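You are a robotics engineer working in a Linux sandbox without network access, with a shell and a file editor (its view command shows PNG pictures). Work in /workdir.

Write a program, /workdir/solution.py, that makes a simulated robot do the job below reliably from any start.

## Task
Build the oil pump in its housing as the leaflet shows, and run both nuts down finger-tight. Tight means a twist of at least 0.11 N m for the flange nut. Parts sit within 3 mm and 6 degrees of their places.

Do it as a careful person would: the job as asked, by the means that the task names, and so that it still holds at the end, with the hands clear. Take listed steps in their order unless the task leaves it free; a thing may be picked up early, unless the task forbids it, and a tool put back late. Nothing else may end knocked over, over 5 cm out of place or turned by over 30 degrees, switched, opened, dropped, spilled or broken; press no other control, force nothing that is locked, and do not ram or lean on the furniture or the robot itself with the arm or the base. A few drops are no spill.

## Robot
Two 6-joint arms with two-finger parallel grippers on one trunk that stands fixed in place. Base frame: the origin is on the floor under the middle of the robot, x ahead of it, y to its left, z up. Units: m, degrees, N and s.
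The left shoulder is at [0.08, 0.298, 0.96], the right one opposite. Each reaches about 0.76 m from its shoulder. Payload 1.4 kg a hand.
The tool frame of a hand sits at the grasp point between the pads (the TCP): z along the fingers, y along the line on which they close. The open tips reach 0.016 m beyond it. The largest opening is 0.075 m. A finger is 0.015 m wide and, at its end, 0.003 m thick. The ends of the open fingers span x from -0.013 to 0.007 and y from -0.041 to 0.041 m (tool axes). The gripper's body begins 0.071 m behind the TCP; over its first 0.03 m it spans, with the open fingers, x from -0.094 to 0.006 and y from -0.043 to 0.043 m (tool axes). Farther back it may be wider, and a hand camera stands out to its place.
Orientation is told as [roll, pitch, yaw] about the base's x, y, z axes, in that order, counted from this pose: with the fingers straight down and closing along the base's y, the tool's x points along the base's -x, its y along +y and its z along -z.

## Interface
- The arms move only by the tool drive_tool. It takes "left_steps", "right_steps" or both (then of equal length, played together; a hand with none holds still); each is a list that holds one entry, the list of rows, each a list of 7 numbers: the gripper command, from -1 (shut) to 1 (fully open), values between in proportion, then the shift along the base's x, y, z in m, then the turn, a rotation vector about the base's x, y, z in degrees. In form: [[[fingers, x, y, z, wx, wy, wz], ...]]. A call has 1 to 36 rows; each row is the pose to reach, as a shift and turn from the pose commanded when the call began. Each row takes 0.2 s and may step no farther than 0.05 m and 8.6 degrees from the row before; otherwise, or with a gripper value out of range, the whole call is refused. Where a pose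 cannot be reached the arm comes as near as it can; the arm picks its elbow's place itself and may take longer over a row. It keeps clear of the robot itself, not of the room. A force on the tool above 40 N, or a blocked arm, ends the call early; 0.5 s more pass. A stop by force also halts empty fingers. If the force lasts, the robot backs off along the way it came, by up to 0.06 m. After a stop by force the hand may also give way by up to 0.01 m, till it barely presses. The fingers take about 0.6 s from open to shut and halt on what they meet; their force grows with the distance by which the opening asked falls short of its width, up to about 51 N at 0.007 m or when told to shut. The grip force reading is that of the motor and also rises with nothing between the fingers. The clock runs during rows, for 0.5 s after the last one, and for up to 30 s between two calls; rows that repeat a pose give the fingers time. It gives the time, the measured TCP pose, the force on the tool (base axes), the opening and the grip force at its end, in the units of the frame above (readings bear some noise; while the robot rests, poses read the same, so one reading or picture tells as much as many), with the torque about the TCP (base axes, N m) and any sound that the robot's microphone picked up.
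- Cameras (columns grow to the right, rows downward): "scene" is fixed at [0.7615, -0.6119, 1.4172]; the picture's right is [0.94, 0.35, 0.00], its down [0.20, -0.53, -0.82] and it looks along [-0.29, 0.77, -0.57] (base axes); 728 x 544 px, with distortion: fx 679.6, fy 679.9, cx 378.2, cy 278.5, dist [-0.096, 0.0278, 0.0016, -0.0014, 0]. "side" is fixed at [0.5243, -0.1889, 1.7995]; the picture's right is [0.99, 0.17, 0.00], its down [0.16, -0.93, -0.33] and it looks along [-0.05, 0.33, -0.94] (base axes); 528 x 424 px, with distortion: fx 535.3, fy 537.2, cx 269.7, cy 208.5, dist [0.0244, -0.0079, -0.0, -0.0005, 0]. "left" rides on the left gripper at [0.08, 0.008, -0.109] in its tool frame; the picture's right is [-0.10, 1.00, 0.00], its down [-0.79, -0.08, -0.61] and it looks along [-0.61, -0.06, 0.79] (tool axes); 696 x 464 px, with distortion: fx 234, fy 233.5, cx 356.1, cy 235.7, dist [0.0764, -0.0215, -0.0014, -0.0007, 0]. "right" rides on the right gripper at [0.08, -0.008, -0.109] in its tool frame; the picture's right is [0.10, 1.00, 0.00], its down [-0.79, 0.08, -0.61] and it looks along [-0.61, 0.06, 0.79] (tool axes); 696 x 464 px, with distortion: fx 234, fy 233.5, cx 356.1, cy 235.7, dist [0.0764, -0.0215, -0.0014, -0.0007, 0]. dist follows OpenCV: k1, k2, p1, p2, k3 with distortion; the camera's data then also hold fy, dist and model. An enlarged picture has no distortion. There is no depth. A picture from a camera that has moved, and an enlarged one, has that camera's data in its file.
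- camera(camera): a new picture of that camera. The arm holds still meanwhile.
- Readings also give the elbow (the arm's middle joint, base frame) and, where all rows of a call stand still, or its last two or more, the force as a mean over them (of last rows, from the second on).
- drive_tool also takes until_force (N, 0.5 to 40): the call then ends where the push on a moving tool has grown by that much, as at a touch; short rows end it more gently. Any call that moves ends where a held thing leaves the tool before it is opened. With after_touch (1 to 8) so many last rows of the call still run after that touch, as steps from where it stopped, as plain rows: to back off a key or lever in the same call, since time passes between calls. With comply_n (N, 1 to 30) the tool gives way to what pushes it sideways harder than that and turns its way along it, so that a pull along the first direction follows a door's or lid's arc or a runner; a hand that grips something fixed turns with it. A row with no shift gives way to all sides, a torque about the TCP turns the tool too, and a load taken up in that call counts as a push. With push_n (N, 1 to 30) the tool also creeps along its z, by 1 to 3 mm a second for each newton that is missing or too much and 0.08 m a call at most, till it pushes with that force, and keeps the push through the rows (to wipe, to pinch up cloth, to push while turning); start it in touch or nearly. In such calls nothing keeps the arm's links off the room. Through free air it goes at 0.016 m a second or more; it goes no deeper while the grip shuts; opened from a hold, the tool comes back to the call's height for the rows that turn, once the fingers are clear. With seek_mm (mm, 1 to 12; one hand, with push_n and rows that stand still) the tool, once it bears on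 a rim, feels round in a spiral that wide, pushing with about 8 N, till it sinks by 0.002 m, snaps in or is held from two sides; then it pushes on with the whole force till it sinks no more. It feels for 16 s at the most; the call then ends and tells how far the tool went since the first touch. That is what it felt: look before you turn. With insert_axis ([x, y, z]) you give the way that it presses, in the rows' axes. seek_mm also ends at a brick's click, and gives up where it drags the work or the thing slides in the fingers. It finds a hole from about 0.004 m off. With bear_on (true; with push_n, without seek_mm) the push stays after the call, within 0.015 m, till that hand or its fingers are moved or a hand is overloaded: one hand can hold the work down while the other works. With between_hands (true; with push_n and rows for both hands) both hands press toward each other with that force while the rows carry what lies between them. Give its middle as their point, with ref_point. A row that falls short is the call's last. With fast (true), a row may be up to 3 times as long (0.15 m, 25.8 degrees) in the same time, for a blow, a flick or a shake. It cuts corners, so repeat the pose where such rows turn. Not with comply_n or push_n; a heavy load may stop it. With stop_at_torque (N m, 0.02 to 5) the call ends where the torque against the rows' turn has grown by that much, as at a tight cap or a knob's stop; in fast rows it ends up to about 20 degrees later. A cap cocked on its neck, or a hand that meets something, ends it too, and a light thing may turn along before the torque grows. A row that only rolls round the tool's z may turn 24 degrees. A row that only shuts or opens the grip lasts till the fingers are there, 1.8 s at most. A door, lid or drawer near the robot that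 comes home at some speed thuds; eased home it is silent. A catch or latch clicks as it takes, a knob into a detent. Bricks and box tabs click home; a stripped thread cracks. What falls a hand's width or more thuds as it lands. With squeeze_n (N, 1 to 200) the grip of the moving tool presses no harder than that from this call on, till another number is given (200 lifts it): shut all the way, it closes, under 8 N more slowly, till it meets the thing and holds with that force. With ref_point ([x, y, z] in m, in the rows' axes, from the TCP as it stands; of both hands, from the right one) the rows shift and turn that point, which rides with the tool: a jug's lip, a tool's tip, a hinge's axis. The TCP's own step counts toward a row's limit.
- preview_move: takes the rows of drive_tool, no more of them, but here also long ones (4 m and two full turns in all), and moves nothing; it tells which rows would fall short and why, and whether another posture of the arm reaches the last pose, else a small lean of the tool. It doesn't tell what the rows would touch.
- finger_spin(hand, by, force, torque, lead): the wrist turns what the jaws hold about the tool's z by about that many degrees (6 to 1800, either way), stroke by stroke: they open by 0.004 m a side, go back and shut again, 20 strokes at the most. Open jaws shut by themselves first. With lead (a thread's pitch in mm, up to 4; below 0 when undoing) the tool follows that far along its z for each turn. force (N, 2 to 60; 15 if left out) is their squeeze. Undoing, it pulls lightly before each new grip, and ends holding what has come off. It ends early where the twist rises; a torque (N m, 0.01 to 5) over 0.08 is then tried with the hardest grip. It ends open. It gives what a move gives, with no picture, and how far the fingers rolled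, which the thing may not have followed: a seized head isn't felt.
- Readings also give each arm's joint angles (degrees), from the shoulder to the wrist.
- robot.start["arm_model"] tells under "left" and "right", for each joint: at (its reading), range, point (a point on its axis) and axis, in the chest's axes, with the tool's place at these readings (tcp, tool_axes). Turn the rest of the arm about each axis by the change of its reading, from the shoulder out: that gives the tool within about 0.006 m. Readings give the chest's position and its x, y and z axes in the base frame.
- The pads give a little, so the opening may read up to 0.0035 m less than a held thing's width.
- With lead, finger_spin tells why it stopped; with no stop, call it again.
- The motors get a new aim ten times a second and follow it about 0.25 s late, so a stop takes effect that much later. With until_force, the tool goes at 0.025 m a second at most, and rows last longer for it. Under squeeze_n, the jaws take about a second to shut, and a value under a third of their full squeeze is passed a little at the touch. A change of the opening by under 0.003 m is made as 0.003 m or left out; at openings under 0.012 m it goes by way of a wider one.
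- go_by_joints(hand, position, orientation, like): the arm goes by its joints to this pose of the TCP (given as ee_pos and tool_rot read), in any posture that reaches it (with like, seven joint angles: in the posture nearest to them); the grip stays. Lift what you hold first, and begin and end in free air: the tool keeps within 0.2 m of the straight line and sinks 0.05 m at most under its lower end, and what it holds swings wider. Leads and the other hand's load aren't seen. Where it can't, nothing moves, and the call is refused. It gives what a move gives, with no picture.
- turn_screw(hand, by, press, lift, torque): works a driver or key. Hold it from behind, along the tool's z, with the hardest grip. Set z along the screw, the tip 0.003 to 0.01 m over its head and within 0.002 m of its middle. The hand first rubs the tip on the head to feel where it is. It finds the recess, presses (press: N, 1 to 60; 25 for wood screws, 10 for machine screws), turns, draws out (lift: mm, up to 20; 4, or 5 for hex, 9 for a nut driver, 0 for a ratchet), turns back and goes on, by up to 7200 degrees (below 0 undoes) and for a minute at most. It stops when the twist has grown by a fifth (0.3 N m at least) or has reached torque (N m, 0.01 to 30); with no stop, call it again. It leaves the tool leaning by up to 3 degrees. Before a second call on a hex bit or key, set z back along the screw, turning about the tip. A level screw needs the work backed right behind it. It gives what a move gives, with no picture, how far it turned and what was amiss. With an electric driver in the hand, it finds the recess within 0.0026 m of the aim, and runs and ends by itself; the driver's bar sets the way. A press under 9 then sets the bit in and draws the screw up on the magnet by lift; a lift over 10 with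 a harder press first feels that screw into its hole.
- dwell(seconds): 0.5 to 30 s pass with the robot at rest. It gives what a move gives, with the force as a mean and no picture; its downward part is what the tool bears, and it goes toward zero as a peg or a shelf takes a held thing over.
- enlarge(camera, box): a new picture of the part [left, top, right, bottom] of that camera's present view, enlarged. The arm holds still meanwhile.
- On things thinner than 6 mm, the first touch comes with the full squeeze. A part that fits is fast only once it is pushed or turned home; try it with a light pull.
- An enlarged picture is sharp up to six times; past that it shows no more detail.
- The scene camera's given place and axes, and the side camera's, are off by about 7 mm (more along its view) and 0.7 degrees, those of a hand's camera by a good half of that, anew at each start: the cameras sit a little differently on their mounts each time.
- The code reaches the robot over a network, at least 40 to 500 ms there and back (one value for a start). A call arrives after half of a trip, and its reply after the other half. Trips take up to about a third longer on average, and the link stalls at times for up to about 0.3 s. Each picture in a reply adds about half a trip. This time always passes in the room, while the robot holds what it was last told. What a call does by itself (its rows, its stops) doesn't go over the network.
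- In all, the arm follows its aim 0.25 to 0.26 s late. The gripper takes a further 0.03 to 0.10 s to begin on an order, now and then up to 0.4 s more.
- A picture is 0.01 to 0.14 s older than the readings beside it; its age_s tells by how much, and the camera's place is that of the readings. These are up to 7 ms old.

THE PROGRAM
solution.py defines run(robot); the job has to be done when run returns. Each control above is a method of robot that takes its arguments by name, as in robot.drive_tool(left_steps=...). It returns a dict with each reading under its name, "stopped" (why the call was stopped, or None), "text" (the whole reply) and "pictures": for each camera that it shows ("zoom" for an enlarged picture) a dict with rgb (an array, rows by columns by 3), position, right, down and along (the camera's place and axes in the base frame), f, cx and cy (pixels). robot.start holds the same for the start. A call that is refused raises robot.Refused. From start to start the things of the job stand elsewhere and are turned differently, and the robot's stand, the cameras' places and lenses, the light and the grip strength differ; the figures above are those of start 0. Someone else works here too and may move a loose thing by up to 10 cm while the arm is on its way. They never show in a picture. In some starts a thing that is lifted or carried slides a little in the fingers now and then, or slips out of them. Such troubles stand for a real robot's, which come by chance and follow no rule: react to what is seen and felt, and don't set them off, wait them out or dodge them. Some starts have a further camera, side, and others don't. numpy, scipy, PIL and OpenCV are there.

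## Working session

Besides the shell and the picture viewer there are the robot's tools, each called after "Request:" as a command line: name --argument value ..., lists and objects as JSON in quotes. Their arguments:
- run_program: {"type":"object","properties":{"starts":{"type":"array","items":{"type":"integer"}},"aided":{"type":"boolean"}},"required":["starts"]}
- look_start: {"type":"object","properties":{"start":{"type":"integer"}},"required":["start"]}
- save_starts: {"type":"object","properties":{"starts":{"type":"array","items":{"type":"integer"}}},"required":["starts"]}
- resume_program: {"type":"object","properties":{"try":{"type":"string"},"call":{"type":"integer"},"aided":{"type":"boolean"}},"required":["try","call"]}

Start 0 reads:
time: 0.0
left_ee_pos: [0.3269, 0.2655, 1.0167]
left_tool_rot: [-0.1, -0.3, -0.2]
left_wrist_force: [-0.7, 0.8, 0.4]
left_torque: [-0.01, -0.02, 0.02]
left_gripper_width: 0.0749
left_grip_force: 0.0
left_joint angles: [6.3, 9.1, 0.0, 86.3, 84.2, 89.9, 6.1]
left_elbow: [0.1208, 0.2931, 1.2212]
right_ee_pos: [0.3003, -0.3926, 0.9789]
right_tool_rot: [-0.3, 1.2, -0.4]
right_wrist_force: [-0.3, 0.4, -0.3]
right_torque: [0.01, 0.03, 0.01]
right_gripper_width: 0.0749
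right_grip_force: 0.1
right_joint angles: [-17.8, 6.8, 0.0, 97.8, 76.4, 90.6, -17.3]
right_elbow: [0.109, -0.316, 1.222]
chest position: [0.0001, -0.0001, 0.9599]
chest axes: [[1.0, 0.0, 0.0], [0.0, 1.0, 0.0], [0.0, 0.0, 1.0]]
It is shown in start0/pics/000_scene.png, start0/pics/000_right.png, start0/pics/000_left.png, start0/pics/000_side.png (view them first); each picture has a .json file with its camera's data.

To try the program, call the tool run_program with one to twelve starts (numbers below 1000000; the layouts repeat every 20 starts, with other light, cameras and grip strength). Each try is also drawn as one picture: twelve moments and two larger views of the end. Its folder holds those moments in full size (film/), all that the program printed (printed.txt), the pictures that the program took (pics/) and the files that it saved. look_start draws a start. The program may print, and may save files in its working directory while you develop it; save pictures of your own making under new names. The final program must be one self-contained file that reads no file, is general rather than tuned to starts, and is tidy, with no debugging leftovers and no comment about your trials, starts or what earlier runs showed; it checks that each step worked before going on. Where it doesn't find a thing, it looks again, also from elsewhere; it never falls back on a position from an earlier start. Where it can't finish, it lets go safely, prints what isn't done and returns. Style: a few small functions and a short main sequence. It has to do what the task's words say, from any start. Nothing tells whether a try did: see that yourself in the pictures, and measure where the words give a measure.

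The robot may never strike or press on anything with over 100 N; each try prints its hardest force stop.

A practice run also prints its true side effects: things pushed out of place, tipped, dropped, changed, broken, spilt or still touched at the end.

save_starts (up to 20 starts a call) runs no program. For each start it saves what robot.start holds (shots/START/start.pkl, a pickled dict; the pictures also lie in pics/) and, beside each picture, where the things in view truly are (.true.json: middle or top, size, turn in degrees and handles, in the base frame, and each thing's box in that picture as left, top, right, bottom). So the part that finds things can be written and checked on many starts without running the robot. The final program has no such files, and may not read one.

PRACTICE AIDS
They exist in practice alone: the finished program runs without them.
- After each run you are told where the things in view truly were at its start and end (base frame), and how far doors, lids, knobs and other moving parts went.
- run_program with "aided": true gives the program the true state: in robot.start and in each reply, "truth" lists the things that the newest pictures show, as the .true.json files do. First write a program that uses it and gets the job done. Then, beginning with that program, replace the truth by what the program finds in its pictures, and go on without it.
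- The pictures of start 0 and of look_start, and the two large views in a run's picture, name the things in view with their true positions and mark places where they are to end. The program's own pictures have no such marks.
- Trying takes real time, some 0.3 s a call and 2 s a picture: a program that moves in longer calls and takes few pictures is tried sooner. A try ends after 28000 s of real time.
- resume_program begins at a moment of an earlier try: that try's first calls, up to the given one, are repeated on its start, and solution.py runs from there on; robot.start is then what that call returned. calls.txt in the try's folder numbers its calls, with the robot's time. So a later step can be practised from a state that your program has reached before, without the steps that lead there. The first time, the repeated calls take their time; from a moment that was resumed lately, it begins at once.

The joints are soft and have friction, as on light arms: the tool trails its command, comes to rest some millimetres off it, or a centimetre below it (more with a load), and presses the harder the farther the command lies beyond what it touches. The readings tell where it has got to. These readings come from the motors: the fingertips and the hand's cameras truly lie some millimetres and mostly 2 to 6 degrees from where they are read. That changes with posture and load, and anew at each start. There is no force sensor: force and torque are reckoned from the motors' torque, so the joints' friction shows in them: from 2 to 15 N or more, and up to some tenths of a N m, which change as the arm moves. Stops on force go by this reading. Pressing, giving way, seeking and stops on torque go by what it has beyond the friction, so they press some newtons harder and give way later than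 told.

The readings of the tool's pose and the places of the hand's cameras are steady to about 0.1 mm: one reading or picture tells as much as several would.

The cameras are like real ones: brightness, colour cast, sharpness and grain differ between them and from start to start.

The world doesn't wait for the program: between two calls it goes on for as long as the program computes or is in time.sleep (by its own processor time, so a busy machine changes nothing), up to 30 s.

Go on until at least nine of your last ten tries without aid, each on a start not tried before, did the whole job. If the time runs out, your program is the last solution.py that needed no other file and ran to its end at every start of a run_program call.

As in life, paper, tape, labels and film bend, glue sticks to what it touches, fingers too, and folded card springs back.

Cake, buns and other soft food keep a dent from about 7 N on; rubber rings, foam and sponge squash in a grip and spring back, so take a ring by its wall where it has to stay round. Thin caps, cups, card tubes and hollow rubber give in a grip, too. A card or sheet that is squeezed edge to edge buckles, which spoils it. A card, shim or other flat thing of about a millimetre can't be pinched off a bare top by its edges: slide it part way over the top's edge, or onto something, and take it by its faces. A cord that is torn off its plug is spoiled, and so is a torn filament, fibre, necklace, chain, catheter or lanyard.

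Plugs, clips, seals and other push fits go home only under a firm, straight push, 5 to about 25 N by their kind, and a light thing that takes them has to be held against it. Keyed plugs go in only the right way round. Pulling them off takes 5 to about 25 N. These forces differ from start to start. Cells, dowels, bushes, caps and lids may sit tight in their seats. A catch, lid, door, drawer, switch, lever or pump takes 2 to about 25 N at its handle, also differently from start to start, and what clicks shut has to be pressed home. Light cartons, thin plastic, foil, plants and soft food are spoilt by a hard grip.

```bash
cd /workdir && ls -laR . | head -50 && cat start0/pics/*.json; nproc; free -g
```

```text
.:
total 16
drwxr-xr-x  4 agent agent 4096 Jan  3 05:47 .
drwxr-xr-x 22 root  root  4096 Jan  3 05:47 ..
drwxr-xr-x  2 agent agent 4096 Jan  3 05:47 pics
drwxr-xr-x  3 agent agent 4096 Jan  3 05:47 start0

./pics:
total 8
drwxr-xr-x 2 agent agent 4096 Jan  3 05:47 .
drwxr-xr-x 4 agent agent 4096 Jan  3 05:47 ..

./start0:
total 12
drwxr-xr-x 3 agent agent 4096 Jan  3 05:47 .
drwxr-xr-x 4 agent agent 4096 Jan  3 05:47 ..
drwxr-xr-x 2 agent agent 4096 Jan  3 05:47 pics

./start0/pics:
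total 1816
drwxr-xr-x 2 agent agent   4096 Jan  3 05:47 .
drwxr-xr-x 3 agent agent   4096 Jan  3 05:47 ..
-rw-r--r-- 1 agent agent    278 Jan  1  1970 000_left.json
-rw-r--r-- 1 agent agent 465635 Jan  1  1970 000_left.png
-rw-r--r-- 1 agent agent    278 Jan  1  1970 000_right.json
-rw-r--r-- 1 agent agent 474695 Jan  1  1970 000_right.png
-rw-r--r-- 1 agent agent    275 Jan  1  1970 000_scene.json
-rw-r--r-- 1 agent agent 519766 Jan  1  1970 000_scene.png
-rw-r--r-- 1 agent agent    272 Jan  1  1970 000_side.json
-rw-r--r-- 1 agent agent 371586 Jan  1  1970 000_side.png
{"position": [0.2458, 0.2744, 1.1248], "right": [0.1015, 0.9948, -0.0008], "down": [0.7836, -0.0794, 0.6163], "along": [0.613, -0.063, -0.7876], "f": 234.0, "cx": 356.1, "cy": 235.7, "fy": 233.5, "dist": [0.0764, -0.0215, -0.0014, -0.0007, 0], "model": "radial", "age_s": 0.037}{"position": [0.2222, -0.4001, 1.0895], "right": [-0.0893, 0.996, -0.0015], "down": [0.8005, 0.0727, 0.5949], "along": [0.5927, 0.052, -0.8038], "f": 234.0, "cx": 356.1, "cy": 235.7, "fy": 233.5, "dist": [0.0764, -0.0215, -0.0014, -0.0007, 0], "model": "radial", "age_s": 0.029}{"position": [0.7615, -0.6119, 1.4172], "right": [0.935, 0.3545, 0.0], "down": [0.2005, -0.5287, -0.8248], "along": [-0.2924, 0.7712, -0.5655], "f": 679.6, "cx": 378.2, "cy": 278.5, "fy": 679.9, "dist": [-0.096, 0.0278, 0.0016, -0.0014, 0], "model": "radial", "age_s": 0.025}{"position": [0.5243, -0.1889, 1.7995], "right": [0.9861, 0.1662, 0.0], "down": [0.1569, -0.9308, -0.33], "along": [-0.0549, 0.3254, -0.944], "f": 535.3, "cx": 269.7, "cy": 208.5, "fy": 537.2, "dist": [0.0244, -0.0079, -0.0, -0.0005, 0], "model": "radial", "age_s": 0.049}2
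               total        used        free      shared  buff/cache   available
Mem:               3           0           3           0           0           3
Swap:              0           0           0
```

View /workdir/start0/pics/000_scene.png

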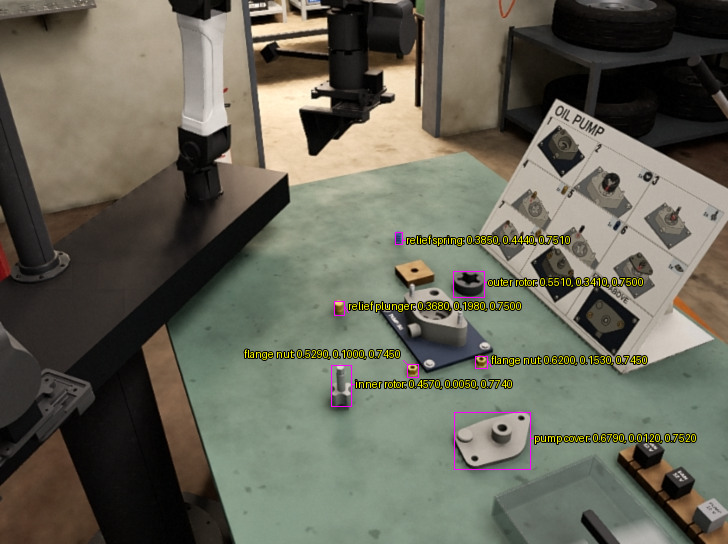

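View /workdir/start0/pics/000_side.png

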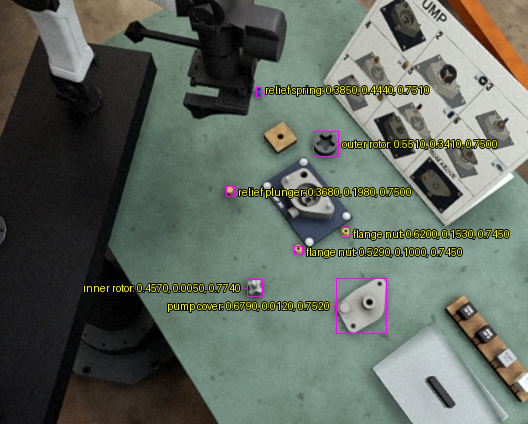

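View /workdir/start0/pics/000_left.png

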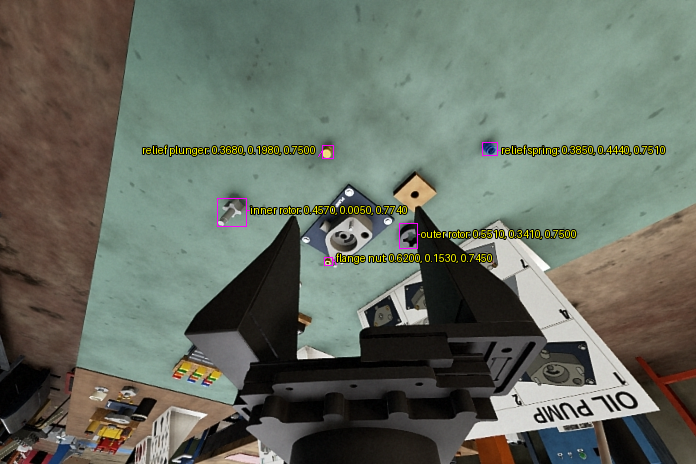

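View /workdir/start0/pics/000_right.png

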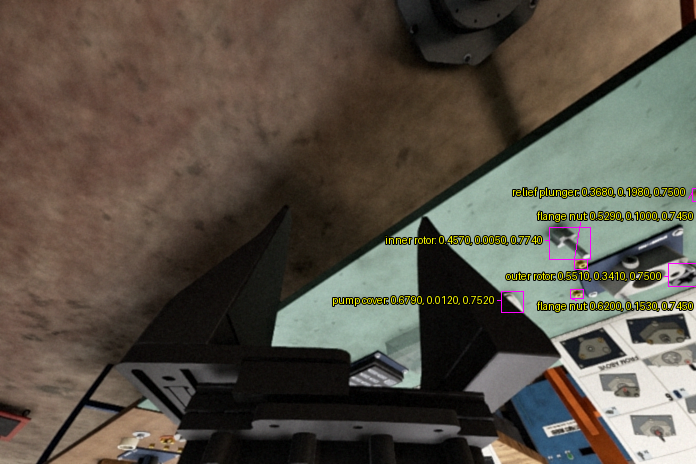

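Request:
save_starts --starts '[0,1,2,3,4,5,6,7,8,9,10,11,12,13,14,15,16,17,18,19]'

```text
shots/0: start.pkl, pics/000_scene.true.json, pics/000_right.true.json, pics/000_left.true.json, pics/000_side.true.json
shots/1: start.pkl, pics/000_scene.true.json, pics/000_right.true.json, pics/000_left.true.json, pics/000_side.true.json
shots/2: start.pkl, pics/000_scene.true.json, pics/000_right.true.json, pics/000_left.true.json, pics/000_side.true.json
shots/3: start.pkl, pics/000_scene.true.json, pics/000_right.true.json, pics/000_left.true.json, pics/000_side.true.json
shots/4: start.pkl, pics/000_scene.true.json, pics/000_right.true.json, pics/000_left.true.json, pics/000_side.true.json
shots/5: start.pkl, pics/000_scene.true.json, pics/000_right.true.json, pics/000_left.true.json, pics/000_side.true.json
shots/6: start.pkl, pics/000_scene.true.json, pics/000_right.true.json, pics/000_left.true.json, pics/000_side.true.json
shots/7: start.pkl, pics/000_scene.true.json, pics/000_right.true.json, pics/000_left.true.json, pics/000_side.true.json
shots/8: start.pkl, pics/000_scene.true.json, pics/000_right.true.json, pics/000_left.true.json, pics/000_side.true.json
shots/9: start.pkl, pics/000_scene.true.json, pics/000_right.true.json, pics/000_left.true.json, pics/000_side.true.json
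shots/10: start.pkl, pics/000_scene.true.json, pics/000_right.true.json, pics/000_left.true.json, pics/000_side.true.json
shots/11: start.pkl, pics/000_scene.true.json, pics/000_right.true.json, pics/000_left.true.json, pics/000_side.true.json
shots/12: start.pkl, pics/000_scene.true.json, pics/000_right.true.json, pics/000_left.true.json, pics/000_side.true.json
shots/13: start.pkl, pics/000_scene.true.json, pics/000_right.true.json, pics/000_left.true.json, pics/000_side.true.json
shots/14: start.pkl, pics/000_scene.true.json, pics/000_right.true.json, pics/000_left.true.json, pics/000_side.true.json
shots/15: start.pkl, pics/000_scene.true.json, pics/000_right.true.json, pics/000_left.true.json, pics/000_side.true.json
shots/16: start.pkl, pics/000_scene.true.json, pics/000_right.true.json, pics/000_left.true.json, pics/000_side.true.json
shots/17: start.pkl, pics/000_scene.true.json, pics/000_right.true.json, pics/000_left.true.json, pics/000_side.true.json
shots/18: start.pkl, pics/000_scene.true.json, pics/000_right.true.json, pics/000_left.true.json, pics/000_side.true.json
shots/19: start.pkl, pics/000_scene.true.json, pics/000_right.true.json, pics/000_left.true.json, pics/000_side.true.json
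```

```bash
cd /workdir && cat > solution.py <<'EOF'
import numpy as np, pickle
from PIL import Image
def run(robot):
    s = robot.start
    for k,v in s.items():
        if k!='pictures': print(k, v)
    print(dir(robot))
    for n,(cam,box) in enumerate([('scene',[470,90,728,380]),('scene',[520,110,660,230]),('scene',[600,160,728,280]),('scene',[480,170,620,300]),('scene',[550,240,690,370]),('scene',[370,250,510,380]),('side',[250,110,370,260]),('scene',[300,280,400,420]),('scene',[440,390,550,480]),('scene',[370,215,430,260])]):
        r = robot.enlarge(camera=cam, box=box)
        p = r['pictures']['zoom']
        print({k:v for k,v in p.items() if k!='rgb'}, p['rgb'].shape, r['text'])
        Image.fromarray(p['rgb']).save(f'z{n}.png')
EOF
```

```text
(no output)
```

Request:
run_program --starts '[0]' --aided true

```text
start 0: the program ran to its end; ended at 4 s after 10 calls; force stops 0; side effects: none; picture: runs/002_start0/film.png
truly, at the start (base frame, m): outer rotor middle [0.551, 0.341, 0.75], turned 132.0 degrees; inner rotor middle [0.457, 0.005, 0.774], turned -114.0 degrees; relief plunger middle [0.368, 0.198, 0.75], turned 29.0 degrees; relief spring middle [0.385, 0.444, 0.751], turned -139.0 degrees; pump cover middle [0.679, 0.012, 0.752], turned 45.0 degrees; flange nut middle [0.62, 0.153, 0.745], turned -19.0 degrees; flange nut middle [0.529, 0.1, 0.745], turned -14.0 degrees
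truly, at the end (base frame, m): outer rotor middle [0.551, 0.341, 0.75], turned 132.0 degrees; inner rotor middle [0.457, 0.005, 0.774], turned -114.0 degrees; relief plunger middle [0.368, 0.198, 0.75], turned 29.0 degrees; relief spring middle [0.385, 0.444, 0.751], turned -139.0 degrees; pump cover middle [0.679, 0.012, 0.752], turned 45.0 degrees; flange nut middle [0.62, 0.153, 0.745], turned -19.0 degrees; flange nut middle [0.529, 0.1, 0.745], turned -14.0 degrees
0.7712, -0.5655]), 'f': 2975.5, 'cx': -580.7, 'cy': 756.5, 'age_s': 0.034} (543, 728, 3) 4.38 times; it has an f, cx and cy of its own
{'position': array([ 0.7615, -0.6119,  1.4172]), 'right': array([0.935 , 0.3545, 0.    ]), 'down': array([ 0.2005, -0.5287, -0.8248]), 'along': array([-0.2924,  0.7712, -0.5655]), 'f': 2979.7, 'cx': -918.9, 'cy': 536.6, 'age_s': 0.043} (543, 728, 3) 4.38 times; it has an f, cx and cy of its own
{'position': array([ 0.7615, -0.6119,  1.4172]), 'right': array([0.935 , 0.3545, 0.    ]), 'down': array([ 0.2005, -0.5287, -0.8248]), 'along': array([-0.2924,  0.7712, -0.5655]), 'f': 2794.1, 'cx': -351.3, 'cy': 453.7, 'age_s': 0.039} (543, 728, 3) 4.11 times; it has an f, cx and cy of its own
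{'position': array([ 0.7615, -0.6119,  1.4172]), 'right': array([0.935 , 0.3545, 0.    ]), 'down': array([ 0.2005, -0.5287, -0.8248]), 'along': array([-0.2924,  0.7712, -0.5655]), 'f': 2777.7, 'cx': -641.9, 'cy': 161.6, 'age_s': 0.038} (543, 728, 3) 4.09 times; it has an f, cx and cy of its own
{'position': array([ 0.7615, -0.6119,  1.4172]), 'right': array([0.935 , 0.3545, 0.    ]), 'down': array([ 0.2005, -0.5287, -0.8248]), 'along': array([-0.2924,  0.7712, -0.5655]), 'f': 2823.7, 'cx': 105.4, 'cy': 119.0, 'age_s': 0.024} (543, 728, 3) 4.15 times; it has an f, cx and cy of its own
{'position': array([ 0.5243, -0.1889,  1.7995]), 'right': array([0.9861, 0.1662, 0.    ]), 'down': array([ 0.1569, -0.9308, -0.33  ]), 'along': array([-0.0549,  0.3254, -0.944 ]), 'f': 1522.5, 'cx': 149.4, 'cy': 279.0, 'age_s': 0.035} (425, 528, 3) 2.84 times; it has an f, cx and cy of its own
{'position': array([ 0.7615, -0.6119,  1.4172]), 'right': array([0.935 , 0.3545, 0.    ]), 'down': array([ 0.2005, -0.5287, -0.8248]), 'along': array([-0.2924,  0.7712, -0.5655]), 'f': 2625.4, 'cx': 473.3, 'cy': -5.8, 'age_s': 0.043} (543, 728, 3) 3.86 times; it has an f, cx and cy of its own
{'position': array([ 0.7615, -0.6119,  1.4172]), 'right': array([0.935 , 0.3545, 0.    ]), 'down': array([ 0.2005, -0.5287, -0.8248]), 'along': array([-0.2924,  0.7712, -0.5655]), 'f': 3993.5, 'cx': -330.5, 'cy': -656.9, 'age_s': 0.035} (543, 728, 3) 5.88 times; it has an f, cx and cy of its own
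{'position': array([ 0.7615, -0.6119,  1.4172]), 'right': array([0.935 , 0.3545, 0.    ]), 'down': array([ 0.2005, -0.5287, -0.8248]), 'along': array([-0.2924,  0.7712, -0.5655]), 'f': 8178.5, 'cx': 100.8, 'cy': 765.7, 'age_s': 0.028} (543, 728, 3) 12.03 times; it has an f, cx and cy of its own
```

```bash
cd /workdir && ls -R runs | head -60; cut -c1-3500 runs/002_start0/printed.txt | head -40; cat shots/0/pics/000_scene.true.json
```

```text
runs:
002_start0

runs/002_start0:
calls.txt
film
film.png
pics
printed.txt
solution.py
z0.png
z1.png
z2.png
z3.png
z4.png
z5.png
z6.png
z7.png
z8.png
z9.png

runs/002_start0/film:
00_0s.png
01_0s.png
02_0s.png
03_0s.png
04_0s.png
05_0s.png
06_4s.png
07_4s.png
08_4s.png
09_4s.png
10_4s.png
11_4s.png

runs/002_start0/pics:
000_left.json
000_left.png
000_right.json
000_right.png
000_scene.json
000_scene.png
000_side.json
000_side.png
001_zoom.json
001_zoom.png
002_zoom.json
002_zoom.png
003_zoom.json
003_zoom.png
004_zoom.json
004_zoom.png
005_zoom.json
005_zoom.png
006_zoom.json
006_zoom.png
007_zoom.json
007_zoom.png
008_zoom.json
008_zoom.png
stopped None
text time: 0.0
left_ee_pos: [0.3269, 0.2655, 1.0167]
left_tool_rot: [-0.1, -0.3, -0.2]
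left_wrist_force: [-0.7, 0.8, 0.4]
left_torque: [-0.01, -0.02, 0.02]
left_gripper_width: 0.0749
left_grip_force: 0.0
left_joint angles: [6.3, 9.1, 0.0, 86.3, 84.2, 89.9, 6.1]
left_elbow: [0.1208, 0.2931, 1.2212]
right_ee_pos: [0.3003, -0.3926, 0.9789]
right_tool_rot: [-0.3, 1.2, -0.4]
right_wrist_force: [-0.3, 0.4, -0.3]
right_torque: [0.01, 0.03, 0.01]
right_gripper_width: 0.0749
right_grip_force: 0.1
right_joint angles: [-17.8, 6.8, 0.0, 97.8, 76.4, 90.6, -17.3]
right_elbow: [0.109, -0.316, 1.222]
chest position: [0.0001, -0.0001, 0.9599]
chest axes: [[1.0, 0.0, 0.0], [0.0, 1.0, 0.0], [0.0, 0.0, 1.0]]
time 0.0
left_ee_pos [0.3269, 0.2655, 1.0167]
left_tool_rot [-0.1, -0.3, -0.2]
left_wrist_force [-0.7, 0.8, 0.4]
left_torque [-0.01, -0.02, 0.02]
left_gripper_width 0.0749
left_grip_force 0.0
left_joint angles [6.3, 9.1, 0.0, 86.3, 84.2, 89.9, 6.1]
left_elbow [0.1208, 0.2931, 1.2212]
right_ee_pos [0.3003, -0.3926, 0.9789]
right_tool_rot [-0.3, 1.2, -0.4]
right_wrist_force [-0.3, 0.4, -0.3]
right_torque [0.01, 0.03, 0.01]
right_gripper_width 0.0749
right_grip_force 0.1
right_joint angles [-17.8, 6.8, 0.0, 97.8, 76.4, 90.6, -17.3]
right_elbow [0.109, -0.316, 1.222]
chest position [0.0001, -0.0001, 0.9599]
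chest axes [[1.0, 0.0, 0.0], [0.0, 1.0, 0.0], [0.0, 0.0, 1.0]]
truth [{'name': 'outer rotor', 'centre': [0.551, 0.341, 0.75], 'size': [0.052, 0.052, 0.02], 'yaw': 132.0, 'tilt': 0, 'foot_top_z': [0.74, 0.76]}, {'name': 'inner rotor', 'centre': [0.457, 0.005, 0.774], 'size': [0.032, 0.032, 0.068], 'yaw': -114.0, 'tilt': 0, 'foot_top_z': [0.74, 0.807]}, {'name': 'relief plunger', 'centre': [0.368, 0.198, 0.75], 'size': [0.014, 0.014, 0.02], 'yaw': 29.0, 'tilt': 0, 'foot_top_z': [0.74, 0.76]}, {'name': 'relief spring', 'centre': [0.385, 0.444, 0.751], 'size': [0.013, 0.013, 0.022], 'yaw': -139.0, 'tilt': 0, 'foot_top_z': [0.74, 0.762]}, {'name': 'pump cover', 'centre': [0.679, 0.012, 0.752], 'size': [0.118, 0.07, 0.024], 'yaw': 45.0, 'tilt': 0, 'foot_top_z': [0.74, 0.764]}, {'name': 'flange nut', 'centre': [0.62, 0.153, 0.745], 'size': [0.017, 0.017, 0.011], 'yaw': -19.0, 'tilt': 0, 'foot_top_z': [0.74, 0.751]}, {'name': 'flange nut', 'centre': [0.529, 0.1, 0.745], 'size': [0.017, 0.017, 0.011], 'yaw': -14.0, 'tilt': 0, 'foot_top_z': [0.74, 0.751]}]
{"time_s": 0.0, "things": [{"name": "outer rotor", "centre": [0.551, 0.341, 0.75], "size": [0.052, 0.052, 0.02], "yaw": 132.0, "tilt": 0, "foot_top_z": [0.74, 0.76], "box": [453, 271, 484, 297]}, {"name": "inner rotor", "centre": [0.457, 0.005, 0.774], "size": [0.032, 0.032, 0.068], "yaw": -114.0, "tilt": 0, "foot_top_z": [0.74, 0.807], "box": [331, 365, 351, 406]}, {"name": "relief plunger", "centre": [0.368, 0.198, 0.75], "size": [0.014, 0.014, 0.02], "yaw": 29.0, "tilt": 0, "foot_top_z": [0.74, 0.76], "box": [334, 301, 344, 315]}, {"name": "relief spring", "centre": [0.385, 0.444, 0.751], "size": [0.013, 0.013, 0.022], "yaw": -139.0, "tilt": 0, "foot_top_z": [0.74, 0.762], "box": [395, 232, 402, 244]}, {"name": "pump cover",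 "centre": [0.679, 0.012, 0.752], "size": [0.118, 0.07, 0.024], "yaw": 45.0, "tilt": 0, "foot_top_z": [0.74, 0.764], "box": [454, 412, 530, 469]}, {"name": "flange nut", "centre": [0.62, 0.153, 0.745], "size": [0.017, 0.017, 0.011], "yaw": -19.0, "tilt": 0, "foot_top_z": [0.74, 0.751], "box": [475, 356, 487, 368]}, {"name": "flange nut", "centre": [0.529, 0.1, 0.745], "size": [0.017, 0.017, 0.011], "yaw": -14.0, "tilt": 0, "foot_top_z": [0.74, 0.751], "box": [407, 364, 418, 377]}]}
```

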